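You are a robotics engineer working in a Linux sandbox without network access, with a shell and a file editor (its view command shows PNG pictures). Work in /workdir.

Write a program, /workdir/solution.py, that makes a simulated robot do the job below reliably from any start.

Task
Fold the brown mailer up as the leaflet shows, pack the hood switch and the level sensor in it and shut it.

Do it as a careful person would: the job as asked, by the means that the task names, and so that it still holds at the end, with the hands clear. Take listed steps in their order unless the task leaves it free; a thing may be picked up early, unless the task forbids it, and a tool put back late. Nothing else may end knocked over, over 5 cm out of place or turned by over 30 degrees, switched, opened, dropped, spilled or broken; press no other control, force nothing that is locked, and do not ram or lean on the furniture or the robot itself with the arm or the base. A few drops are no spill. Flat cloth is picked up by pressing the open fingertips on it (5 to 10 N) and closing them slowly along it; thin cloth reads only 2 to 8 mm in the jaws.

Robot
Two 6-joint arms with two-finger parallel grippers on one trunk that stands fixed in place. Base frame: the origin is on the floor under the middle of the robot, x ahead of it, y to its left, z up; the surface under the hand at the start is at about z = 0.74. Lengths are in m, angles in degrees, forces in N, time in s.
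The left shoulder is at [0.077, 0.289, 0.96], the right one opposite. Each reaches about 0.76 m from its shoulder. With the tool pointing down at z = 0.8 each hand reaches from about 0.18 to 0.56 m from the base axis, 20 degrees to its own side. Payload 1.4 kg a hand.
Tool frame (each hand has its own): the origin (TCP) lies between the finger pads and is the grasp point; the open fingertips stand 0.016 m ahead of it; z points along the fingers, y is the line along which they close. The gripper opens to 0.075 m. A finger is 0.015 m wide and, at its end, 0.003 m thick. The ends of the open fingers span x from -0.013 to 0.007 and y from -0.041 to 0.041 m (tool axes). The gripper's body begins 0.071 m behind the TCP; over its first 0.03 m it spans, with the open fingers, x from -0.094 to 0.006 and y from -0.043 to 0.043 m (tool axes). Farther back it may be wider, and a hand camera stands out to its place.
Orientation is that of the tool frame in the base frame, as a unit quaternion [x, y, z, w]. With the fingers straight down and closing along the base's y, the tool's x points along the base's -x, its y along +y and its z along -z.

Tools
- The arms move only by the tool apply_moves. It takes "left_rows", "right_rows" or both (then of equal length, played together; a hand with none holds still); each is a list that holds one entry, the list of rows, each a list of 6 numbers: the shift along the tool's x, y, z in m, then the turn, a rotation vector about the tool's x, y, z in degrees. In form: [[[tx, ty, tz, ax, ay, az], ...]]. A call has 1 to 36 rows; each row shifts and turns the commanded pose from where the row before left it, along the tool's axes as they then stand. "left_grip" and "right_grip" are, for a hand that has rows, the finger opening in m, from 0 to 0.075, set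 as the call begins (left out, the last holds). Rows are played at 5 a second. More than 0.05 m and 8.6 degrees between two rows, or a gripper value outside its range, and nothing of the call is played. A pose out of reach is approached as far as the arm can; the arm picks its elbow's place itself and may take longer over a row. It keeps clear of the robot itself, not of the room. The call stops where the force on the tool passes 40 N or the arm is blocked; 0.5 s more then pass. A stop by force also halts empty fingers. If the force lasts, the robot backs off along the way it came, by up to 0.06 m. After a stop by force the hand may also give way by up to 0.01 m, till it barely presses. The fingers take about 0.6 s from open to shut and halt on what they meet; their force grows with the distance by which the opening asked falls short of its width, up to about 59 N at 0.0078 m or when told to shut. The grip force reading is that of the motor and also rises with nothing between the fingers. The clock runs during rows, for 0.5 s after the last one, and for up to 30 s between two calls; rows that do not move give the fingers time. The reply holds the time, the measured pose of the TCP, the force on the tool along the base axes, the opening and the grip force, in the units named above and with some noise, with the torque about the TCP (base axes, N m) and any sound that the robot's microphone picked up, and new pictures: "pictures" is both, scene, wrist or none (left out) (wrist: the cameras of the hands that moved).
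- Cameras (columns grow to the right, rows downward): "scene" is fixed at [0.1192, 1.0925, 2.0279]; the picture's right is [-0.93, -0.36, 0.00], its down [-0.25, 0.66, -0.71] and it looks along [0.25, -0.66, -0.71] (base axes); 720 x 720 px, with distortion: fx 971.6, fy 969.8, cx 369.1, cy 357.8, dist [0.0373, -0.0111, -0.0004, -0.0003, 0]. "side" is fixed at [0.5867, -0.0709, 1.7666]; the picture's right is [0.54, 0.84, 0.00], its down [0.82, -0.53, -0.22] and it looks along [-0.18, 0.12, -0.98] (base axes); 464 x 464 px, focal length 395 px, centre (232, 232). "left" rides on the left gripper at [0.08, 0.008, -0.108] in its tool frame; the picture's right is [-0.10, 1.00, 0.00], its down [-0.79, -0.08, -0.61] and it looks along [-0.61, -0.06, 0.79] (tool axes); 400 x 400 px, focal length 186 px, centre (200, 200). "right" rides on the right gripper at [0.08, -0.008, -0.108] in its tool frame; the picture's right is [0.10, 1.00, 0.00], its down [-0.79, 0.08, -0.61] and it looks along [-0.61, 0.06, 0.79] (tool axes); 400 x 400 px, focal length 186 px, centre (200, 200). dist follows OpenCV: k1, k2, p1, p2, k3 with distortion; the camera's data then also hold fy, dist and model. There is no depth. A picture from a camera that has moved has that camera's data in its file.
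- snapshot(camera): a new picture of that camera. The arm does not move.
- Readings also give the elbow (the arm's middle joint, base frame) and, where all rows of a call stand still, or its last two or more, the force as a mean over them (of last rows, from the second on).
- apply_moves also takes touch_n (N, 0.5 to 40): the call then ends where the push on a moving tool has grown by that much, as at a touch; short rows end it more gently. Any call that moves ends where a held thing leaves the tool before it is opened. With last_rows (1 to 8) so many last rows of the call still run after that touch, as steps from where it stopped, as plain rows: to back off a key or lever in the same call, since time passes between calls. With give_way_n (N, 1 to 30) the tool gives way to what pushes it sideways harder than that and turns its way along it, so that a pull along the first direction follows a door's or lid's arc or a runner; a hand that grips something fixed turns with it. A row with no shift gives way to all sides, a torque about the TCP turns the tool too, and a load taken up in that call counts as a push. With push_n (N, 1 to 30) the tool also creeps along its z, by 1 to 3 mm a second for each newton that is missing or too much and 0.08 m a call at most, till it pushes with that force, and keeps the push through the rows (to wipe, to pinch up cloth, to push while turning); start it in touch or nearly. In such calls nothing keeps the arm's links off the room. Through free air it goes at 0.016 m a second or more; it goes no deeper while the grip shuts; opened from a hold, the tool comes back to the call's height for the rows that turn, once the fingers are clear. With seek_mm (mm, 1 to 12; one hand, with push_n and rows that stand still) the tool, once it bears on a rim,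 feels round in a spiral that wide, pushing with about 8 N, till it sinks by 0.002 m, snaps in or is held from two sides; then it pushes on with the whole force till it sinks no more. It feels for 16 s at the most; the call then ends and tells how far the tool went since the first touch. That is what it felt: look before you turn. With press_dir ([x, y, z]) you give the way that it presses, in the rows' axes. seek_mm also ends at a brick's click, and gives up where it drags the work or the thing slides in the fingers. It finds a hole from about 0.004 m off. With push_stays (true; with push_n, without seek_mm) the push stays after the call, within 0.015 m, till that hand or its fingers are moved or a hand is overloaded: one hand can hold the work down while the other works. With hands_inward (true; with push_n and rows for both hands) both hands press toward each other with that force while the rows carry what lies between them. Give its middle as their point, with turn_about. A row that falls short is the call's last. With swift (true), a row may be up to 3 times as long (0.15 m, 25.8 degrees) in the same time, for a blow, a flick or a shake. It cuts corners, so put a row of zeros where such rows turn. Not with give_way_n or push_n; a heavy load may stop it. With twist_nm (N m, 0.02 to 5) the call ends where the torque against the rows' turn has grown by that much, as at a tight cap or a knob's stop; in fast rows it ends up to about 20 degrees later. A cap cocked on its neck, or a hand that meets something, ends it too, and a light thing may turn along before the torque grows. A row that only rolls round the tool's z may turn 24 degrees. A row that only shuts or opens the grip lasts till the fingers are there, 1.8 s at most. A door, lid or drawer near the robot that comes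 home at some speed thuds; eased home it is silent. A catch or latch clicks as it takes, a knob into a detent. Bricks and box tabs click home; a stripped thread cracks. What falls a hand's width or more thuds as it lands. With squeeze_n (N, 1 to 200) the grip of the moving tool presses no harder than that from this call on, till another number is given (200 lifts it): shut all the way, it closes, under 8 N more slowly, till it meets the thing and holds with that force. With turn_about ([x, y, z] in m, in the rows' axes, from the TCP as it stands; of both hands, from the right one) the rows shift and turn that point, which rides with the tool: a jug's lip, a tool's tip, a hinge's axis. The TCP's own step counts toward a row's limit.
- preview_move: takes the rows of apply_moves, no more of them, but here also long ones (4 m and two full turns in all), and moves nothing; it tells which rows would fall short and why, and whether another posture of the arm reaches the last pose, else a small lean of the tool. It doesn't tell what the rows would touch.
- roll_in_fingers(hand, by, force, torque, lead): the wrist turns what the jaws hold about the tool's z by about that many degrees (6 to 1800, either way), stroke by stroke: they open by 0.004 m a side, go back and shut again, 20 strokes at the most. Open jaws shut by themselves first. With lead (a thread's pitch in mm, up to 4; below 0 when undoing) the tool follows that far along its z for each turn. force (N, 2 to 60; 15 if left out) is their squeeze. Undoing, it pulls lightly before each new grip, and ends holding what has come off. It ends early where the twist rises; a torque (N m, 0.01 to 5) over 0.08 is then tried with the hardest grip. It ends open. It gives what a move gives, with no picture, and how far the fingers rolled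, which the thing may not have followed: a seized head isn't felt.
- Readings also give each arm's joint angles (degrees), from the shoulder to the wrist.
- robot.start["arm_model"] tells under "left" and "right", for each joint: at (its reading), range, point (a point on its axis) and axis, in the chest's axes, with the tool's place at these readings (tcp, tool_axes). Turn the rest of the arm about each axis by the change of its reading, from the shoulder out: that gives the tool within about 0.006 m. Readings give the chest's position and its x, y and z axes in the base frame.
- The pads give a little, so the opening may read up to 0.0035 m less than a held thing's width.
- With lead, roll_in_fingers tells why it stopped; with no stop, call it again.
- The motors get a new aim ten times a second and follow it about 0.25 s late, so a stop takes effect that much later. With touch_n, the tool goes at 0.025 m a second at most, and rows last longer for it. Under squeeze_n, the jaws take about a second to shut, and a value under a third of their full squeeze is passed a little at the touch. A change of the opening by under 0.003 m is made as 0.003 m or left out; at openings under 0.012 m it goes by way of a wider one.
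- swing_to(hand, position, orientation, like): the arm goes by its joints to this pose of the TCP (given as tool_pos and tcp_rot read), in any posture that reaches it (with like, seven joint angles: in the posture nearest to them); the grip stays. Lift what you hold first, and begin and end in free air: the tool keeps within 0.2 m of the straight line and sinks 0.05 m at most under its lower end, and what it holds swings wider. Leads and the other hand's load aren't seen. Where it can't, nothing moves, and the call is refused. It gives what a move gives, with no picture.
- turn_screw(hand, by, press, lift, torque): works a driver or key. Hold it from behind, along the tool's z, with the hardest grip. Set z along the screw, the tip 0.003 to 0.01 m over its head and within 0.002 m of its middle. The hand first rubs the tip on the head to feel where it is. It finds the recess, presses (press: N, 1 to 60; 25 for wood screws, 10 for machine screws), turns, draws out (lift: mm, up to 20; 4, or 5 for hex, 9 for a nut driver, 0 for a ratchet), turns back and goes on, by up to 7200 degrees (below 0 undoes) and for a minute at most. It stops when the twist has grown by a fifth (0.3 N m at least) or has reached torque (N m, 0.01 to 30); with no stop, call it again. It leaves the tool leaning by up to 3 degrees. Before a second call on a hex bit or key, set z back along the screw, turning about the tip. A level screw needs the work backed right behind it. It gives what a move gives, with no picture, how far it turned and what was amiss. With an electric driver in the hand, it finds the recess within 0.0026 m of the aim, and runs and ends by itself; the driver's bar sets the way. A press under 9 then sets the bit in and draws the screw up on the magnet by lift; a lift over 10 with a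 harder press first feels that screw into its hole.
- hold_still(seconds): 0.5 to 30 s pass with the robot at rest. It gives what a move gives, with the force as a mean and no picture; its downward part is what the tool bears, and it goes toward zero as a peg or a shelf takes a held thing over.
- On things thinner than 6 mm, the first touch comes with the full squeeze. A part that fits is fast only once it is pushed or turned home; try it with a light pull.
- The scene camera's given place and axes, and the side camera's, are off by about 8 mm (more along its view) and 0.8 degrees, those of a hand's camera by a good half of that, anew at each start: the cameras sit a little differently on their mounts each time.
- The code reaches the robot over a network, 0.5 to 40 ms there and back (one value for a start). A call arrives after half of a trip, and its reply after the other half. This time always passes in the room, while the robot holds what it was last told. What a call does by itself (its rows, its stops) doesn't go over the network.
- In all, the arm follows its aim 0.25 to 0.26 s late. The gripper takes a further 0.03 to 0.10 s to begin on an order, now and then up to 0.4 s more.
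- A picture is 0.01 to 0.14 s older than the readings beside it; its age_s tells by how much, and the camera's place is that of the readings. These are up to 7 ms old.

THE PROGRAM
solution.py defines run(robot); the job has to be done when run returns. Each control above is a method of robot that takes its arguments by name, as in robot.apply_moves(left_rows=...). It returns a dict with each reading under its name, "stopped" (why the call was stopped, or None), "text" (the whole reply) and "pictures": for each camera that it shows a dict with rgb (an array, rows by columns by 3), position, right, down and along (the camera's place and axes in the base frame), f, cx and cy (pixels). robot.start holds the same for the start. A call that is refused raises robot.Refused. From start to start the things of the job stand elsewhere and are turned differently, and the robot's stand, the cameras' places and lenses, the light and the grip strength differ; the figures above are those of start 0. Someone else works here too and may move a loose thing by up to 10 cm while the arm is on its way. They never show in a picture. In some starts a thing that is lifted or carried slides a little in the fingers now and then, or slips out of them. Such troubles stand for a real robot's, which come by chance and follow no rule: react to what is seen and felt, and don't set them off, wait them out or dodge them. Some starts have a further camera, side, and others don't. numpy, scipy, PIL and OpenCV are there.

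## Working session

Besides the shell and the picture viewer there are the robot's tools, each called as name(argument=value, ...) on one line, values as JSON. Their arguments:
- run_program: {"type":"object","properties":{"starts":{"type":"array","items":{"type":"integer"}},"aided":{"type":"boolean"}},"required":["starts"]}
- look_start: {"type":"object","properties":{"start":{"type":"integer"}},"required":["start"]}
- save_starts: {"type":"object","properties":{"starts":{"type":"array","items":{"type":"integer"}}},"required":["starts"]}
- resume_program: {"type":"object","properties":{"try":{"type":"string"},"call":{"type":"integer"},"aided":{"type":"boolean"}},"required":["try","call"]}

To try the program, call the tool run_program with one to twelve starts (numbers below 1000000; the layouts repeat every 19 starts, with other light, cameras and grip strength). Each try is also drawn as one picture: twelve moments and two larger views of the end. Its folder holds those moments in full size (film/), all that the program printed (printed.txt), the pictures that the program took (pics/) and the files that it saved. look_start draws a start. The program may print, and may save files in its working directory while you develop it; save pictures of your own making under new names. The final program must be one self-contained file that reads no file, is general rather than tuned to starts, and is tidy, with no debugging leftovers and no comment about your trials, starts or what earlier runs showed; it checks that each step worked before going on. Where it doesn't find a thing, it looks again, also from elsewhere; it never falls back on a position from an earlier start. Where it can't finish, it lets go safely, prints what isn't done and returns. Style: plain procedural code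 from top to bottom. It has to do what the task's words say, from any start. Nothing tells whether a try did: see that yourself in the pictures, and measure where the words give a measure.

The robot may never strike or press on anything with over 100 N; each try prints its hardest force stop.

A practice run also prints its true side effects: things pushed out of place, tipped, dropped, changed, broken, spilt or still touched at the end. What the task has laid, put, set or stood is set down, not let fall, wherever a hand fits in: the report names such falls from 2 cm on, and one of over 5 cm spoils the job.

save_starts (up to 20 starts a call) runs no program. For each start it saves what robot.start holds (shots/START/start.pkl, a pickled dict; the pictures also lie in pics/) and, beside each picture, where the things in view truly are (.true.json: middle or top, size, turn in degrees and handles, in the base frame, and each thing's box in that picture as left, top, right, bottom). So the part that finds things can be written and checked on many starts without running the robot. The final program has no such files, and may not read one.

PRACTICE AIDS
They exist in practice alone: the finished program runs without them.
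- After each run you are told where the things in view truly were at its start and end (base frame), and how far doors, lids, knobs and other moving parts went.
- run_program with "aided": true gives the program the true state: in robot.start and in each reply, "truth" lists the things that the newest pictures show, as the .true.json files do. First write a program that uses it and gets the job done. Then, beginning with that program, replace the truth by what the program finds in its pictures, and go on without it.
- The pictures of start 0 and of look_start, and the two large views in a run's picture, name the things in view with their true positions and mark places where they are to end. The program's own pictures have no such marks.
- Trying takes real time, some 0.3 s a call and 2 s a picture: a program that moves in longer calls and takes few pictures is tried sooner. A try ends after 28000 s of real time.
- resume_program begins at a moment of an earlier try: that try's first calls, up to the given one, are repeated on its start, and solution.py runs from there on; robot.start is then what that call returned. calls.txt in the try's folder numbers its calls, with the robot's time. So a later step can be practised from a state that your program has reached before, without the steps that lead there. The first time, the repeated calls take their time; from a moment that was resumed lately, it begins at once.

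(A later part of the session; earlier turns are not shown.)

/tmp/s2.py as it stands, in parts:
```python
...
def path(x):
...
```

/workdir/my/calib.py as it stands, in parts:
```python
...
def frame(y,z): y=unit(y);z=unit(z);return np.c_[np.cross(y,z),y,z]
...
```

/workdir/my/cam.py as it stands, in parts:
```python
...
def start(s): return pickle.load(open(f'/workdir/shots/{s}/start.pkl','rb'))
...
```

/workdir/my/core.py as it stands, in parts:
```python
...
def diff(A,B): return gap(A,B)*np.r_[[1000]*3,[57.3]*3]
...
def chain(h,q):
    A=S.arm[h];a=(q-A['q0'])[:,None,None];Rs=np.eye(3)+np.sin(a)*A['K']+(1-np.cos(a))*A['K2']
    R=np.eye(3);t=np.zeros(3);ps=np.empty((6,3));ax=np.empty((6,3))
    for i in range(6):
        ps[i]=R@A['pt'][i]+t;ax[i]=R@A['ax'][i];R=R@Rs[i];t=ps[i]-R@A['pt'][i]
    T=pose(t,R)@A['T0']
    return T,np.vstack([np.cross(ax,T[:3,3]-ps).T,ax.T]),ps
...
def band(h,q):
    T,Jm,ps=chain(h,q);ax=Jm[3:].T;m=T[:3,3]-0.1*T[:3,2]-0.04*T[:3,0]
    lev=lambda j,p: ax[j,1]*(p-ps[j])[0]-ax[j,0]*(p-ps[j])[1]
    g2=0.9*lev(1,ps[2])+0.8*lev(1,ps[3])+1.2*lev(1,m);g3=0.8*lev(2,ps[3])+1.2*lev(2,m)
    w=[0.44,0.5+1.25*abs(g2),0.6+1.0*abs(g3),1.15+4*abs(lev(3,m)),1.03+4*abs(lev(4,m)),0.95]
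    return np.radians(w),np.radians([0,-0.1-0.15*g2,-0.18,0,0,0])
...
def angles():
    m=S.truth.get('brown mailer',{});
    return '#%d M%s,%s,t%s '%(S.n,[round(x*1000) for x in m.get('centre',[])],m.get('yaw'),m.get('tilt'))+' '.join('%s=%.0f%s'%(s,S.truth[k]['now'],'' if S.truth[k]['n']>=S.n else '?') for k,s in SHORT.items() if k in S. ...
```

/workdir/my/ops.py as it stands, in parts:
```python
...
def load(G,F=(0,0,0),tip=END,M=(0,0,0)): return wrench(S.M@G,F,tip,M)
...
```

View /workdir/my/a.png

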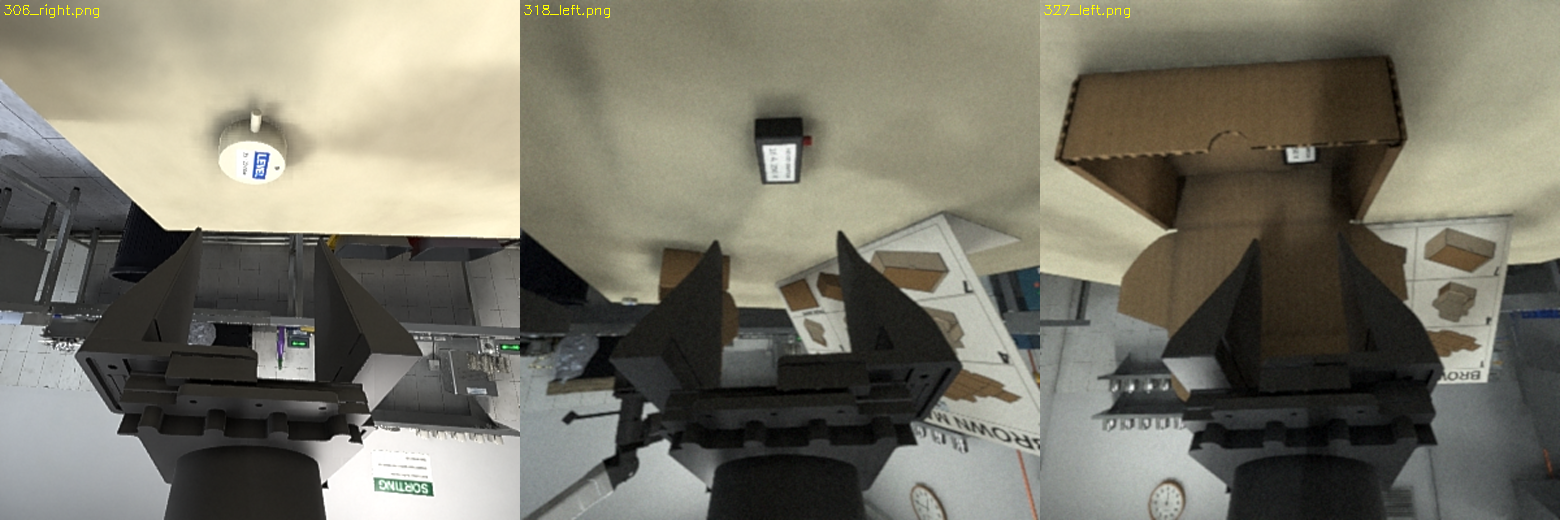

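```bash
mkdir -p /workdir/src; cd /workdir/src
cat > 00_maths.py <<'EOF'
"""Folds the brown mailer, packs the hood switch and the level sensor in it and shuts it.

Lengths are in m and angles in degrees; only joint angles and rotation vectors are in radians.
The mailer's frame lies on the table under the middle of its base, x toward the lid, y to its left.
"""
from types import SimpleNamespace

import cv2
import numpy as np
from scipy.ndimage import distance_transform_edt, map_coordinates
from scipy.spatial.transform import Rotation

X, Y, Z = np.eye(3)
HANDS = ('left', 'right')
SIDE = {'left': 1, 'right': -1}
OTHER = {'left': 'right', 'right': 'left'}
TABLE = 0.74
DOWN = np.diag([-1.0, 1.0, -1.0])
TIP = np.array([0.003, 0, 0.016])

S = SimpleNamespace()


class Trouble(Exception):
    """A step cannot be finished."""


# ---------------------------------------------------------------- poses

def pose(p=(0, 0, 0), R=np.eye(3)):
    T = np.zeros(np.shape(R)[:-2] + (4, 4))
    T[..., :3, :3], T[..., :3, 3], T[..., 3, 3] = R, p, 1
    return T


def inv(T):
    return pose(-T[:3, :3].T @ T[:3, 3], T[:3, :3].T)


def tf(T, points):
    return np.asarray(points) @ T[:3, :3].T + T[:3, 3]


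def unit(v):
    return v / (np.linalg.norm(v, axis=-1, keepdims=True) + 1e-12)


def cs(a):
    return np.array([np.cos(np.radians(a)), np.sin(np.radians(a))])


def turn(axis, a):
    """Rotation about a unit axis; an array of angles gives an array of rotations."""
    K = np.cross(np.eye(3), axis)
    c, s = cs(a)[..., None, None]
    return np.eye(3) + s * K + (1 - c) * K @ K


def from_vector(w):
    return Rotation.from_rotvec(w).as_matrix()


def about(p, axis, a):
    R = turn(axis, a)
    return pose(p - R @ p, R)


def gap(A, B):
    """Shift and rotation vector that lead from B to A."""
    return np.r_[A[:3, 3] - B[:3, 3], Rotation.from_matrix(A[:3, :3] @ B[:3, :3].T).as_rotvec()]


def moved(T, e):
    return pose(T[:3, 3] + e[:3], from_vector(e[3:]) @ T[:3, :3])


def between(A, B, step=0.048, angle=8.4, least=1):
    """Poses from A (left out) to B, no farther apart than the step and the angle."""
    e = gap(B, A)
    n = int(np.ceil(max(np.linalg.norm(e[:3]) / step, np.degrees(np.linalg.norm(e[3:])) / angle, least, 1)))
    return [moved(A, e * k / n) for k in range(1, n + 1)]


def on_table(x, y, yaw):
    return pose(np.stack([x, y, TABLE + 0 * x], -1), turn(Z, yaw))


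def yaw_of(T):
    return np.degrees(np.arctan2(T[..., 1, 0], T[..., 0, 0]))


def lean(*parts):
    """Direction of a tool that leans from upright toward each (direction, angle)."""
    return unit(-Z - sum(d * np.tan(np.radians(a)) for d, a in parts))


def facing(z, y, camera):
    """Tool axes: fingers along z, closing along y, the hand's camera toward that side."""
    y = unit(y) * np.sign(np.cross(y, z) @ camera)
    return np.c_[np.cross(y, unit(z)), y, unit(z)]


def tool_at(p, R, tip=TIP):
    return pose(p - R @ tip, R)


def finger(R, toward, width, x=0.004):
    """Tip of the finger that lies toward that direction, in the tool's axes."""
    return np.array([x, np.sign(R[:, 1] @ toward) * width / 2, TIP[2]])
EOF
cat > 10_arm.py <<'EOF'
# ---------------------------------------------------------------- arms

# The left arm with its joints at STRAIGHT; the right arm is its mirror image.
STRAIGHT = np.radians([0, 0, 90, 0, 90, 0])
LINKS = np.array([[0.06, 0.3, 0.96], [0.02, 0, 0], [0, 0, 0.264], [0.245, 0, 0.06], [0.074, 0, 0], [0, 0, 0]])
AXES = (-Z, Y, Y, Y, Z, -X)
WRIST = np.array([-0.044, 0, -0.1663])
LIMITS = np.radians([[-148, -88, 2, -88, 2, -118], [173, 118, 175, 88, 178, 118]])
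STIFFNESS = np.array([80, 80, 80, 10, 10, 10.0])
BACKLASH = np.radians([0.15, 0.09, 0.02, 0.09, 0.09, 0.08])
PARK = {hand: pose([0.3, SIDE[hand] * 0.36, 0.97], DOWN) for hand in HANDS}


def mirrored(hand, T):
    m = np.array([1, SIDE[hand], 1, 1])
    return T * m * m[:, None]


def links(hand, q):
    """Frames of the six joints and of the tool."""
    frames = [np.eye(4)]
    for i in range(6):
        frames.append(frames[-1] @ pose(LINKS[i], turn(AXES[i], np.degrees(q[..., i] - STRAIGHT[i]))))
    frames.append(frames[-1] @ pose(R=turn(Y, 90)) @ pose(-WRIST))
    return [mirrored(hand, T) for T in frames[1:]]


def fk(hand, q):
    return links(hand, q)[-1]


def jacobian(hand, q):
    frames = links(hand, q)
    axes = np.array([T[:3, :3] @ (a * [SIDE[hand], 1, SIDE[hand]]) for T, a in zip(frames, AXES)])
    arms = np.array([frames[-1][:3, 3] - T[:3, 3] for T in frames[:-1]])
    return np.c_[np.cross(axes, arms), axes].T


def ik(hand, T):
    """Joint angles for one pose or many; out of reach, the elbow is given as overstretched."""
    T = mirrored(hand, T)
    w = T[..., :3, 3] + T[..., :3, :3] @ WRIST - LINKS[0]
    bearing = np.arctan2(w[..., 1], w[..., 0])
    R = turn(Z, -np.degrees(bearing)) @ T[..., :3, :3]
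    pitch = np.arctan2(-R[..., 2, 2], R[..., 0, 2])
    under = -np.sin(pitch)[..., None] * R[..., 0, :] - np.cos(pitch)[..., None] * R[..., 2, :]
    out = np.hypot(w[..., 0], w[..., 1]) - LINKS[1, 0] - LINKS[4, 0] * np.cos(pitch)
    up = w[..., 2] + LINKS[4, 0] * np.sin(pitch)
    far, upper, lower = np.hypot(out, up), LINKS[2, 2], np.linalg.norm(LINKS[3])
    rise = np.arccos(np.clip((upper ** 2 + far ** 2 - lower ** 2) / (2 * upper * far), -1, 1))
    fall = np.arccos(np.clip((lower ** 2 + far ** 2 - upper ** 2) / (2 * lower * far), -1, 1))
    shoulder = np.arctan2(out, up) - rise
    elbow = np.arctan2(LINKS[3, 2], LINKS[3, 0]) + rise + fall - 20 * np.maximum(far - 0.5, 0)
    return np.stack([-bearing, shoulder, elbow, pitch - shoulder - elbow + np.pi / 2,
                     np.arccos(np.clip(-R[..., 1, 2], -1, 1)), np.arctan2(under[..., 1], under[..., 0])], -1)


def spare(hand, q):
    """Degrees that are left to the nearest joint stop."""
    q = q - S.offset[hand]
    return np.degrees(np.minimum(q - LIMITS[0], LIMITS[1] - q).min(-1))


def friction(hand, q):
    """How far each joint trails its aim: the half width and the middle of its dead band."""
    frames = links(hand, q)
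    axes = jacobian(hand, q)[3:].T
    places = [T[:3, 3] for T in frames]
    palm = tf(frames[-1], [-0.04, 0, -0.1])

    def lever(j, p):
        return np.cross(p - places[j], axes[j])[2]

    shoulder = 0.9 * lever(1, places[2]) + 0.8 * lever(1, places[3]) + 1.2 * lever(1, palm)
    elbow = 0.8 * lever(2, places[3]) + 1.2 * lever(2, palm)
    width = [0.44, 0.5 + 1.25 * abs(shoulder), 0.6 + abs(elbow),
             1.15 + 4 * abs(lever(3, palm)), 1.03 + 4 * abs(lever(4, palm)), 0.95]
    return np.radians(width), np.radians([0, -0.1 - 0.15 * shoulder, -0.18, 0, 0, 0])


def read_pose(reply, hand):
    return pose(reply[hand + '_tool_pos'], Rotation.from_quat(reply[hand + '_tcp_rot']).as_matrix())


def camera_pose(picture):
    axes = np.c_[picture['right'], picture['down'], picture['along']]
    return pose(picture['position'], Rotation.from_matrix(axes).as_matrix())


def take(reply):
    S.reply = reply
    S.clicks += 'click' in str(reply.get('heard'))
    for hand in HANDS:
        S.read[hand] = ik(hand, read_pose(reply, hand))
        S.lag[hand] = ik(hand, S.command[hand]) - S.read[hand]
        width, middle = friction(hand, S.read[hand])
        S.slack[hand] = -BACKLASH * np.clip((S.lag[hand] - middle) / width, -1, 1)


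def begin(robot):
    S.robot, S.clicks = robot, 0
    S.read, S.lag, S.slack = {}, {}, {}
    S.command = {hand: read_pose(robot.start, hand) for hand in HANDS}
    S.offset = {hand: np.zeros(6) for hand in HANDS}
    S.load = {hand: np.zeros(6) for hand in HANDS}
    S.mount = {hand: inv(S.command[hand]) @ camera_pose(robot.start['pictures'][hand]) for hand in HANDS}
    take(robot.start)


def joints(hand):
    return S.read[hand] + S.offset[hand] + S.slack[hand]


def tool(hand):
    return fk(hand, joints(hand))


def opening(hand):
    return S.reply[hand + '_gripper_width']


def row(A, B):
    e = gap(inv(A) @ B, np.eye(4))
    return np.r_[e[:3], np.degrees(e[3:])].tolist()


def play(plan, **options):
    """Commands these poses, one a row. A stop drops the commands of both hands, so they are given anew."""
    stops = 0
    while any(plan.values()):
        n = max(map(len, plan.values()))
        whole = {hand: plan.get(hand) or [S.command[hand]] for hand in HANDS}
        whole = {hand: way + way[-1:] * (n - len(way)) for hand, way in whole.items()}
        rows = {hand + '_rows': [list(map(row, [S.command[hand]] + whole[hand], whole[hand][:36]))] for hand in plan}
        reply = S.robot.apply_moves(**rows, **options)
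        stopped, short = reply['stopped'], 'out of reach' in reply['text']
        for hand in HANDS if stopped else plan:
            S.command[hand] = read_pose(reply, hand) if stopped or short else whole[hand][:36][-1]
        take(reply)
        stops += bool(stopped)
        if short or stops > 5 or (stopped and 'left the tool' not in stopped):
            S.load = {hand: np.zeros(6) for hand in HANDS}
            raise Trouble(stopped or 'a pose was out of reach')
        if stopped:
            done = min(int(stopped.split('row ')[1].split()[0]), n) - 1 if 'row ' in stopped else 0
            plan = {hand: between(S.command[hand], way[done]) + way[done + 1:] for hand, way in whole.items()}
        else:
            plan = {hand: whole[hand][36:] for hand in plan}


def aims(hand, way, step, angle):
    """Commands that take the soft arm along the way, a list of poses or of (pose, wrench)."""
    q, bore = joints(hand), S.load[hand]
    width, middle = friction(hand, q)
    heading = np.clip((S.lag[hand] - middle - jacobian(hand, q).T @ bore / STIFFNESS) / width, -1, 1)
    here, commands = fk(hand, q), [S.command[hand]]
    for place in way:
        there, wrench = place if isinstance(place, tuple) else (place, np.zeros(6))
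        poses = between(here, there, step, angle, np.linalg.norm(wrench - bore) / 3)
        for i, T in enumerate(poses):
            change = ik(hand, T) - q
            q = q + change
            if spare(hand, q) < 0 or abs(change).max() > 1:
                raise Trouble('the %s hand cannot reach a pose' % hand)
            heading += np.clip(abs(change) / 0.002, 0, 1) * (np.sign(change) - heading)
            width, middle = friction(hand, q)
            strain = jacobian(hand, q).T @ (bore + (wrench - bore) * (i + 1) / len(poses)) / STIFFNESS
            aim = q - S.offset[hand] + middle + (width + BACKLASH) * heading + strain
            commands += between(commands[-1], fk(hand, np.clip(aim, *LIMITS)))
        here, bore = there, wrench
    S.load[hand] = bore
    return commands[1:]


def move(ways, step=0.04, angle=8, rest=0, width=None, squeeze=None):
    """Moves the hands along their ways; rest is the number of still rows at the end."""
    plan = {hand: aims(hand, way, step, angle) for hand, way in ways.items()}
    options = {} if width is None else {hand + '_grip': width for hand in plan}
    if squeeze:
        options['squeeze_n'] = squeeze
    play({hand: commands + commands[-1:] * rest for hand, commands in plan.items()}, **options)


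def travel(hand, *way, width=None):
    """Through free air."""
    move({hand: way}, width=width, squeeze=None if width is None else 200)


def go(hand, *way, step=0.012, angle=6, rest=1, width=None, squeeze=None):
    """At the work."""
    move({hand: way}, step, angle, rest, width, squeeze)


def park(hand):
    travel(hand, PARK[hand])


def grip(hand, width=0, rows=2, squeeze=200):
    play({hand: [S.command[hand]] * rows}, squeeze_n=squeeze, **{hand + '_grip': width})


def let_go(hand, width, rows=2):
    """Takes the load off the arm and opens the fingers where they stand."""
    T = fk(hand, S.read[hand] + friction(hand, joints(hand))[1])
    S.load[hand] = np.zeros(6)
    play({hand: between(S.command[hand], T) + [T] * rows}, squeeze_n=200, **{hand + '_grip': min(width, 0.075)})


def wait(seconds):
    take(S.robot.hold_still(seconds=seconds))
EOF
cat > 20_model.py <<'EOF'
# ---------------------------------------------------------------- the mailer and the hands as shapes

CARD = 0.0028
MID = CARD / 2


def both_sides(half):
    return half + [(u, -v) for u, v in half[::-1] if v]


# name: parent, direction away from the hinge, the hinge's place along it, outline in mm on the flat blank.
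# The base has a hinge too: the mailer tips about its rear edge.
PANELS = {
    'base': (None, -X, -0.05, both_sides([(-49, 88), (49, 88)])),
    'front': ('base', -X, 0.049, both_sides([(-93, 0), (-95, 6), (-99, 10), (-104.2, 11.3), (-104.2, 85), (-49, 85)])),
    'back': ('base', X, 0.049, both_sides([(49, 85), (104.2, 85)])),
    'lid': ('back', X, 0.1042, both_sides([(104.2, 77), (198, 77)])),
    'tuck': ('lid', X, 0.198, both_sides([(198, 73), (228, 72.7), (238, 69.7), (245, 62.5), (247.7, 52)])),
}
EAR = [(52.3, 85), (52.3, 127), (56, 130.3), (86.5, 130.3), (101, 105), (102.3, 85)]
for _side, _sign in SIDE.items():
    for _name, _parent, _hinge, _outline in (
            ('front ear', 'front', 0.085, [(-u, v) for u, v in EAR[::-1]]),
            ('back ear', 'back', 0.085, EAR),
            ('wing', 'lid', 0.077,
             [(107, 77), (110.5, 90), (118, 101.5), (130, 113), (147, 123.5), (176, 123.5), (191.5, 77)]),
            ('outer', 'base', 0.0882, [(-50.3, 88.2), (-50.3, 143.2), (50.3, 143.2), (50.3, 88.2)]),
            ('top', _side + ' outer', 0.1432, [(-46.2, 143.2), (-46.2, 150.2), (46.2, 150.2), (46.2, 143.2)]),
            ('inner', _side + ' top', 0.1502,
             [(-46, 150.2), (-43.5, 204), (-9, 204), (-8, 207), (8, 207), (9, 204), (43.5, 204), (46, 150.2)])):
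        PANELS[_side + ' ' + _name] = (_parent, _sign * Y, _hinge, [(u, _sign * v) for u, v in _outline[::_sign]])
NAMES = list(PANELS)
OUTLINES = {name: np.array([(u, v, 0) for u, v in panel[3]]) / 1000 + Z * MID for name, panel in PANELS.items()}


def hinge(name):
    """A point on the panel's hinge and the hinge's axis, on the flat blank."""
    away, place = PANELS[name][1:3]
    return away * place + Z * MID, np.cross(away, Z)


def panel(name, angles):
    """Where the panel of the flat blank has gone, in the mailer's frame."""
    if name is None:
        return np.eye(4)
    return panel(PANELS[name][0], angles) @ about(*hinge(name), angles.get(name, 0))


def panel_at(name, a):
    return panel(name, {**S.angles, name: a})


def block(xs, ys, zs):
    return np.array([(x, y, z) for x in xs for y in ys for z in zs])


def hand_blocks(width):
    """Corners of the convex parts of a hand, in the tool's axes: fingers, body, wrist, camera and its stalk."""
    fingers = [np.vstack([block((back, 0.007), (s * width / 2, s * (width / 2 + thick)), (z,))
                          for z, back, thick in part])
               for s in (-1, 1) for part in (((0.016, -0.003, 0.003), (-0.026, -0.042, 0.012)),
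                                             ((-0.026, -0.042, 0.012), (-0.05, -0.09, 0.028), (-0.071, -0.09, 0.028)))]
    return fingers + [block((-0.094, 0.006), (-0.048, 0.048), (-0.06, -0.09)),
                      block((-0.08, -0.008), (-0.036, 0.036), (-0.09, -0.205)),
                      block((0.065, 0.1), (-0.022, 0.022), (-0.095, -0.128)),
                      block((-0.01, 0.07), (-0.012, 0.012), (-0.11, -0.135))]
EOF
cd /workdir; cat > my/t2.py <<'EOF'
import sys; sys.path.insert(0,'/workdir/my')
import steps as o
o.arms()
exec(''.join(open('/workdir/src/'+f).read() for f in('00_maths.py','10_arm.py','20_model.py')))
import time
r=np.random.default_rng(0)
for h in HANDS:
    for i in range(3):
        q=np.radians([20,30,100,30,90,0])+r.normal(size=6)*.4
        print(o.diff(fk(h,q),o.fk(h,q)).round(2),abs(ik(h,fk(h,q))-q).max().round(6),abs(jacobian(h,q)-o.chain(h,q)[1]).max().round(4),abs(np.array(friction(h,q))-np.array(o.band(h,q))).max().round(5))
t=time.time()
for i in range(100): friction(h,q);jacobian(h,q);ik(h,fk(h,q))
print((time.time()-t)*10,'ms')
EOF
python my/t2.py; grep -h "SLIP\|STOPPED" runs/0[4-7]*/printed.txt | cut -c1-200 | sed 's/[0-9]\+/N/g' | sort | uniq -c | sort -rn | head
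```

```text
[-0.03  0.1   0.    0.01  0.    0.  ] 0.0 0.0001 0.0
[-0.05  0.13 -0.01  0.01  0.    0.  ] 0.0 0.0001 0.0
[-0.01  0.07 -0.04 -0.    0.    0.  ] 0.0 0.0001 0.0
[ 0.    0.07  0.02  0.   -0.   -0.  ] 0.0 0.0001 0.0
[-0.01  0.04 -0.08 -0.   -0.   -0.  ] 0.0 0.0001 1e-05
[-0.05  0.1  -0.02 -0.    0.   -0.  ] 0.0 0.0001 1e-05
1.1475324630737305 ms
      5 SLIP N stopped in row N (left hand): the 
      3 STOPPED N stopped in row N (right hand): the held thing left the tool; the commanded pose is now the measured one []
      3 SLIP N stopped in row N (right hand): the
      2 STOPPED N None ["left hand out of reach, approached as far as the arm can: row N (row N: the arm would meet the robot's body; short by N.N m and N.N degrees)"]
      1 STOPPED N stopped in row N (left hand): the held thing left the tool; the commanded pose is now the measured one []
      1 STOPPED N None ['right hand out of reach, approached as far as the arm can: row N (row N: the arm would meet the other arm; short by N.N m and N.N degrees)']
      1 STOPPED N None ['left hand out of reach, approached as far as the arm can: row N (row N: the arm would meet the other arm; short by N.N m and N.N degrees)']
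      1 STOPPED N None ['left hand out of reach, approached as far as the arm can: row N (row N: joint N at its end (N is at the shoulder); short by N.N m and N.N degrees)']
```

```bash
cd /workdir; ls; ls src my; wc -l src/* my/*.py; cat src/00_maths.py src/10_arm.py src/20_model.py
```

```text
my
pics
runs
shots
solution.py
src
start0
my:
__pycache__
a.png
an1.py
an2.py
an3.py
an4.py
an5.py
an6.py
an7.py
an8.py
avg.npy
b.png
blank.py
box.py
cal.pkl
calib.py
cam.py
core.py
design.py
feas.py
geo1.py
lib.py
mont.py
ops.py
plot.py
steps.py
t1.py
t2.py
top.py
ws.py

src:
00_maths.py
10_arm.py
20_model.py
   109 src/00_maths.py
   210 src/10_arm.py
    66 src/20_model.py
    24 my/an1.py
    16 my/an2.py
    28 my/an3.py
    15 my/an4.py
    18 my/an5.py
    32 my/an6.py
    25 my/an7.py
     7 my/an8.py
    71 my/blank.py
   114 my/box.py
    64 my/calib.py
    21 my/cam.py
   164 my/core.py
    53 my/design.py
    41 my/feas.py
    16 my/geo1.py
   128 my/lib.py
    12 my/mont.py
   115 my/ops.py
    19 my/plot.py
   486 my/steps.py
    10 my/t1.py
    13 my/t2.py
    15 my/top.py
     9 my/ws.py
  1901 total
"""Folds the brown mailer, packs the hood switch and the level sensor in it and shuts it.

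Lengths are in m and angles in degrees; only joint angles and rotation vectors are in radians.
The mailer's frame lies on the table under the middle of its base, x toward the lid, y to its left.
"""
from types import SimpleNamespace

import cv2
import numpy as np
from scipy.ndimage import distance_transform_edt, map_coordinates
from scipy.spatial.transform import Rotation

X, Y, Z = np.eye(3)
HANDS = ('left', 'right')
SIDE = {'left': 1, 'right': -1}
OTHER = {'left': 'right', 'right': 'left'}
TABLE = 0.74
DOWN = np.diag([-1.0, 1.0, -1.0])
TIP = np.array([0.003, 0, 0.016])

S = SimpleNamespace()


class Trouble(Exception):
    """A step cannot be finished."""


# ---------------------------------------------------------------- poses

def pose(p=(0, 0, 0), R=np.eye(3)):
    T = np.zeros(np.shape(R)[:-2] + (4, 4))
    T[..., :3, :3], T[..., :3, 3], T[..., 3, 3] = R, p, 1
    return T


def inv(T):
    return pose(-T[:3, :3].T @ T[:3, 3], T[:3, :3].T)


def tf(T, points):
    return np.asarray(points) @ T[:3, :3].T + T[:3, 3]


def unit(v):
    return v / (np.linalg.norm(v, axis=-1, keepdims=True) + 1e-12)


def cs(a):
    return np.array([np.cos(np.radians(a)), np.sin(np.radians(a))])


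def turn(axis, a):
    """Rotation about a unit axis; an array of angles gives an array of rotations."""
    K = np.cross(np.eye(3), axis)
    c, s = cs(a)[..., None, None]
    return np.eye(3) + s * K + (1 - c) * K @ K


def from_vector(w):
    return Rotation.from_rotvec(w).as_matrix()


def about(p, axis, a):
    R = turn(axis, a)
    return pose(p - R @ p, R)


def gap(A, B):
    """Shift and rotation vector that lead from B to A."""
    return np.r_[A[:3, 3] - B[:3, 3], Rotation.from_matrix(A[:3, :3] @ B[:3, :3].T).as_rotvec()]


def moved(T, e):
    return pose(T[:3, 3] + e[:3], from_vector(e[3:]) @ T[:3, :3])


def between(A, B, step=0.048, angle=8.4, least=1):
    """Poses from A (left out) to B, no farther apart than the step and the angle."""
    e = gap(B, A)
    n = int(np.ceil(max(np.linalg.norm(e[:3]) / step, np.degrees(np.linalg.norm(e[3:])) / angle, least, 1)))
    return [moved(A, e * k / n) for k in range(1, n + 1)]


def on_table(x, y, yaw):
    return pose(np.stack([x, y, TABLE + 0 * x], -1), turn(Z, yaw))


def yaw_of(T):
    return np.degrees(np.arctan2(T[..., 1, 0], T[..., 0, 0]))


def lean(*parts):
    """Direction of a tool that leans from upright toward each (direction, angle)."""
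    return unit(-Z - sum(d * np.tan(np.radians(a)) for d, a in parts))


def facing(z, y, camera):
    """Tool axes: fingers along z, closing along y, the hand's camera toward that side."""
    y = unit(y) * np.sign(np.cross(y, z) @ camera)
    return np.c_[np.cross(y, unit(z)), y, unit(z)]


def tool_at(p, R, tip=TIP):
    return pose(p - R @ tip, R)


def finger(R, toward, width, x=0.004):
    """Tip of the finger that lies toward that direction, in the tool's axes."""
    return np.array([x, np.sign(R[:, 1] @ toward) * width / 2, TIP[2]])
# ---------------------------------------------------------------- arms

# The left arm with its joints at STRAIGHT; the right arm is its mirror image.
STRAIGHT = np.radians([0, 0, 90, 0, 90, 0])
LINKS = np.array([[0.06, 0.3, 0.96], [0.02, 0, 0], [0, 0, 0.264], [0.245, 0, 0.06], [0.074, 0, 0], [0, 0, 0]])
AXES = (-Z, Y, Y, Y, Z, -X)
WRIST = np.array([-0.044, 0, -0.1663])
LIMITS = np.radians([[-148, -88, 2, -88, 2, -118], [173, 118, 175, 88, 178, 118]])
STIFFNESS = np.array([80, 80, 80, 10, 10, 10.0])
BACKLASH = np.radians([0.15, 0.09, 0.02, 0.09, 0.09, 0.08])
PARK = {hand: pose([0.3, SIDE[hand] * 0.36, 0.97], DOWN) for hand in HANDS}


def mirrored(hand, T):
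    m = np.array([1, SIDE[hand], 1, 1])
    return T * m * m[:, None]


def links(hand, q):
    """Frames of the six joints and of the tool."""
    frames = [np.eye(4)]
    for i in range(6):
        frames.append(frames[-1] @ pose(LINKS[i], turn(AXES[i], np.degrees(q[..., i] - STRAIGHT[i]))))
    frames.append(frames[-1] @ pose(R=turn(Y, 90)) @ pose(-WRIST))
    return [mirrored(hand, T) for T in frames[1:]]


def fk(hand, q):
    return links(hand, q)[-1]


def jacobian(hand, q):
    frames = links(hand, q)
    axes = np.array([T[:3, :3] @ (a * [SIDE[hand], 1, SIDE[hand]]) for T, a in zip(frames, AXES)])
    arms = np.array([frames[-1][:3, 3] - T[:3, 3] for T in frames[:-1]])
    return np.c_[np.cross(axes, arms), axes].T


def ik(hand, T):
    """Joint angles for one pose or many; out of reach, the elbow is given as overstretched."""
    T = mirrored(hand, T)
    w = T[..., :3, 3] + T[..., :3, :3] @ WRIST - LINKS[0]
    bearing = np.arctan2(w[..., 1], w[..., 0])
    R = turn(Z, -np.degrees(bearing)) @ T[..., :3, :3]
    pitch = np.arctan2(-R[..., 2, 2], R[..., 0, 2])
    under = -np.sin(pitch)[..., None] * R[..., 0, :] - np.cos(pitch)[..., None] * R[..., 2, :]
    out = np.hypot(w[..., 0], w[..., 1]) - LINKS[1, 0] - LINKS[4, 0] * np.cos(pitch)
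    up = w[..., 2] + LINKS[4, 0] * np.sin(pitch)
    far, upper, lower = np.hypot(out, up), LINKS[2, 2], np.linalg.norm(LINKS[3])
    rise = np.arccos(np.clip((upper ** 2 + far ** 2 - lower ** 2) / (2 * upper * far), -1, 1))
    fall = np.arccos(np.clip((lower ** 2 + far ** 2 - upper ** 2) / (2 * lower * far), -1, 1))
    shoulder = np.arctan2(out, up) - rise
    elbow = np.arctan2(LINKS[3, 2], LINKS[3, 0]) + rise + fall - 20 * np.maximum(far - 0.5, 0)
    return np.stack([-bearing, shoulder, elbow, pitch - shoulder - elbow + np.pi / 2,
                     np.arccos(np.clip(-R[..., 1, 2], -1, 1)), np.arctan2(under[..., 1], under[..., 0])], -1)


def spare(hand, q):
    """Degrees that are left to the nearest joint stop."""
    q = q - S.offset[hand]
    return np.degrees(np.minimum(q - LIMITS[0], LIMITS[1] - q).min(-1))


def friction(hand, q):
    """How far each joint trails its aim: the half width and the middle of its dead band."""
    frames = links(hand, q)
    axes = jacobian(hand, q)[3:].T
    places = [T[:3, 3] for T in frames]
    palm = tf(frames[-1], [-0.04, 0, -0.1])

    def lever(j, p):
        return np.cross(p - places[j], axes[j])[2]

    shoulder = 0.9 * lever(1, places[2]) + 0.8 * lever(1, places[3]) + 1.2 * lever(1, palm)
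    elbow = 0.8 * lever(2, places[3]) + 1.2 * lever(2, palm)
    width = [0.44, 0.5 + 1.25 * abs(shoulder), 0.6 + abs(elbow),
             1.15 + 4 * abs(lever(3, palm)), 1.03 + 4 * abs(lever(4, palm)), 0.95]
    return np.radians(width), np.radians([0, -0.1 - 0.15 * shoulder, -0.18, 0, 0, 0])


def read_pose(reply, hand):
    return pose(reply[hand + '_tool_pos'], Rotation.from_quat(reply[hand + '_tcp_rot']).as_matrix())


def camera_pose(picture):
    axes = np.c_[picture['right'], picture['down'], picture['along']]
    return pose(picture['position'], Rotation.from_matrix(axes).as_matrix())


def take(reply):
    S.reply = reply
    S.clicks += 'click' in str(reply.get('heard'))
    for hand in HANDS:
        S.read[hand] = ik(hand, read_pose(reply, hand))
        S.lag[hand] = ik(hand, S.command[hand]) - S.read[hand]
        width, middle = friction(hand, S.read[hand])
        S.slack[hand] = -BACKLASH * np.clip((S.lag[hand] - middle) / width, -1, 1)


def begin(robot):
    S.robot, S.clicks = robot, 0
    S.read, S.lag, S.slack = {}, {}, {}
    S.command = {hand: read_pose(robot.start, hand) for hand in HANDS}
    S.offset = {hand: np.zeros(6) for hand in HANDS}
    S.load = {hand: np.zeros(6) for hand in HANDS}
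    S.mount = {hand: inv(S.command[hand]) @ camera_pose(robot.start['pictures'][hand]) for hand in HANDS}
    take(robot.start)


def joints(hand):
    return S.read[hand] + S.offset[hand] + S.slack[hand]


def tool(hand):
    return fk(hand, joints(hand))


def opening(hand):
    return S.reply[hand + '_gripper_width']


def row(A, B):
    e = gap(inv(A) @ B, np.eye(4))
    return np.r_[e[:3], np.degrees(e[3:])].tolist()


def play(plan, **options):
    """Commands these poses, one a row. A stop drops the commands of both hands, so they are given anew."""
    stops = 0
    while any(plan.values()):
        n = max(map(len, plan.values()))
        whole = {hand: plan.get(hand) or [S.command[hand]] for hand in HANDS}
        whole = {hand: way + way[-1:] * (n - len(way)) for hand, way in whole.items()}
        rows = {hand + '_rows': [list(map(row, [S.command[hand]] + whole[hand], whole[hand][:36]))] for hand in plan}
        reply = S.robot.apply_moves(**rows, **options)
        stopped, short = reply['stopped'], 'out of reach' in reply['text']
        for hand in HANDS if stopped else plan:
            S.command[hand] = read_pose(reply, hand) if stopped or short else whole[hand][:36][-1]
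        take(reply)
        stops += bool(stopped)
        if short or stops > 5 or (stopped and 'left the tool' not in stopped):
            S.load = {hand: np.zeros(6) for hand in HANDS}
            raise Trouble(stopped or 'a pose was out of reach')
        if stopped:
            done = min(int(stopped.split('row ')[1].split()[0]), n) - 1 if 'row ' in stopped else 0
            plan = {hand: between(S.command[hand], way[done]) + way[done + 1:] for hand, way in whole.items()}
        else:
            plan = {hand: whole[hand][36:] for hand in plan}


def aims(hand, way, step, angle):
    """Commands that take the soft arm along the way, a list of poses or of (pose, wrench)."""
    q, bore = joints(hand), S.load[hand]
    width, middle = friction(hand, q)
    heading = np.clip((S.lag[hand] - middle - jacobian(hand, q).T @ bore / STIFFNESS) / width, -1, 1)
    here, commands = fk(hand, q), [S.command[hand]]
    for place in way:
        there, wrench = place if isinstance(place, tuple) else (place, np.zeros(6))
        poses = between(here, there, step, angle, np.linalg.norm(wrench - bore) / 3)
        for i, T in enumerate(poses):
            change = ik(hand, T) - q
            q = q + change
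            if spare(hand, q) < 0 or abs(change).max() > 1:
                raise Trouble('the %s hand cannot reach a pose' % hand)
            heading += np.clip(abs(change) / 0.002, 0, 1) * (np.sign(change) - heading)
            width, middle = friction(hand, q)
            strain = jacobian(hand, q).T @ (bore + (wrench - bore) * (i + 1) / len(poses)) / STIFFNESS
            aim = q - S.offset[hand] + middle + (width + BACKLASH) * heading + strain
            commands += between(commands[-1], fk(hand, np.clip(aim, *LIMITS)))
        here, bore = there, wrench
    S.load[hand] = bore
    return commands[1:]


def move(ways, step=0.04, angle=8, rest=0, width=None, squeeze=None):
    """Moves the hands along their ways; rest is the number of still rows at the end."""
    plan = {hand: aims(hand, way, step, angle) for hand, way in ways.items()}
    options = {} if width is None else {hand + '_grip': width for hand in plan}
    if squeeze:
        options['squeeze_n'] = squeeze
    play({hand: commands + commands[-1:] * rest for hand, commands in plan.items()}, **options)


def travel(hand, *way, width=None):
    """Through free air."""
    move({hand: way}, width=width, squeeze=None if width is None else 200)


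def go(hand, *way, step=0.012, angle=6, rest=1, width=None, squeeze=None):
    """At the work."""
    move({hand: way}, step, angle, rest, width, squeeze)


def park(hand):
    travel(hand, PARK[hand])


def grip(hand, width=0, rows=2, squeeze=200):
    play({hand: [S.command[hand]] * rows}, squeeze_n=squeeze, **{hand + '_grip': width})


def let_go(hand, width, rows=2):
    """Takes the load off the arm and opens the fingers where they stand."""
    T = fk(hand, S.read[hand] + friction(hand, joints(hand))[1])
    S.load[hand] = np.zeros(6)
    play({hand: between(S.command[hand], T) + [T] * rows}, squeeze_n=200, **{hand + '_grip': min(width, 0.075)})


def wait(seconds):
    take(S.robot.hold_still(seconds=seconds))
# ---------------------------------------------------------------- the mailer and the hands as shapes

CARD = 0.0028
MID = CARD / 2


def both_sides(half):
    return half + [(u, -v) for u, v in half[::-1] if v]


# name: parent, direction away from the hinge, the hinge's place along it, outline in mm on the flat blank.
# The base has a hinge too: the mailer tips about its rear edge.
PANELS = {
    'base': (None, -X, -0.05, both_sides([(-49, 88), (49, 88)])),
    'front': ('base', -X, 0.049, both_sides([(-93, 0), (-95, 6), (-99, 10), (-104.2, 11.3), (-104.2, 85), (-49, 85)])),
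    'back': ('base', X, 0.049, both_sides([(49, 85), (104.2, 85)])),
    'lid': ('back', X, 0.1042, both_sides([(104.2, 77), (198, 77)])),
    'tuck': ('lid', X, 0.198, both_sides([(198, 73), (228, 72.7), (238, 69.7), (245, 62.5), (247.7, 52)])),
}
EAR = [(52.3, 85), (52.3, 127), (56, 130.3), (86.5, 130.3), (101, 105), (102.3, 85)]
for _side, _sign in SIDE.items():
    for _name, _parent, _hinge, _outline in (
            ('front ear', 'front', 0.085, [(-u, v) for u, v in EAR[::-1]]),
            ('back ear', 'back', 0.085, EAR),
            ('wing', 'lid', 0.077,
             [(107, 77), (110.5, 90), (118, 101.5), (130, 113), (147, 123.5), (176, 123.5), (191.5, 77)]),
            ('outer', 'base', 0.0882, [(-50.3, 88.2), (-50.3, 143.2), (50.3, 143.2), (50.3, 88.2)]),
            ('top', _side + ' outer', 0.1432, [(-46.2, 143.2), (-46.2, 150.2), (46.2, 150.2), (46.2, 143.2)]),
            ('inner', _side + ' top', 0.1502,
             [(-46, 150.2), (-43.5, 204), (-9, 204), (-8, 207), (8, 207), (9, 204), (43.5, 204), (46, 150.2)])):
        PANELS[_side + ' ' + _name] = (_parent, _sign * Y, _hinge, [(u, _sign * v) for u, v in _outline[::_sign]])
NAMES = list(PANELS)
OUTLINES = {name: np.array([(u, v, 0) for u, v in panel[3]]) / 1000 + Z * MID for name, panel in PANELS.items()}


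def hinge(name):
    """A point on the panel's hinge and the hinge's axis, on the flat blank."""
    away, place = PANELS[name][1:3]
    return away * place + Z * MID, np.cross(away, Z)


def panel(name, angles):
    """Where the panel of the flat blank has gone, in the mailer's frame."""
    if name is None:
        return np.eye(4)
    return panel(PANELS[name][0], angles) @ about(*hinge(name), angles.get(name, 0))


def panel_at(name, a):
    return panel(name, {**S.angles, name: a})


def block(xs, ys, zs):
    return np.array([(x, y, z) for x in xs for y in ys for z in zs])


def hand_blocks(width):
    """Corners of the convex parts of a hand, in the tool's axes: fingers, body, wrist, camera and its stalk."""
    fingers = [np.vstack([block((back, 0.007), (s * width / 2, s * (width / 2 + thick)), (z,))
                          for z, back, thick in part])
               for s in (-1, 1) for part in (((0.016, -0.003, 0.003), (-0.026, -0.042, 0.012)),
                                             ((-0.026, -0.042, 0.012), (-0.05, -0.09, 0.028), (-0.071, -0.09, 0.028)))]
    return fingers + [block((-0.094, 0.006), (-0.048, 0.048), (-0.06, -0.09)),
                      block((-0.08, -0.008), (-0.036, 0.036), (-0.09, -0.205)),
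                      block((0.065, 0.1), (-0.022, 0.022), (-0.095, -0.128)),
                      block((-0.01, 0.07), (-0.012, 0.012), (-0.11, -0.135))]
```

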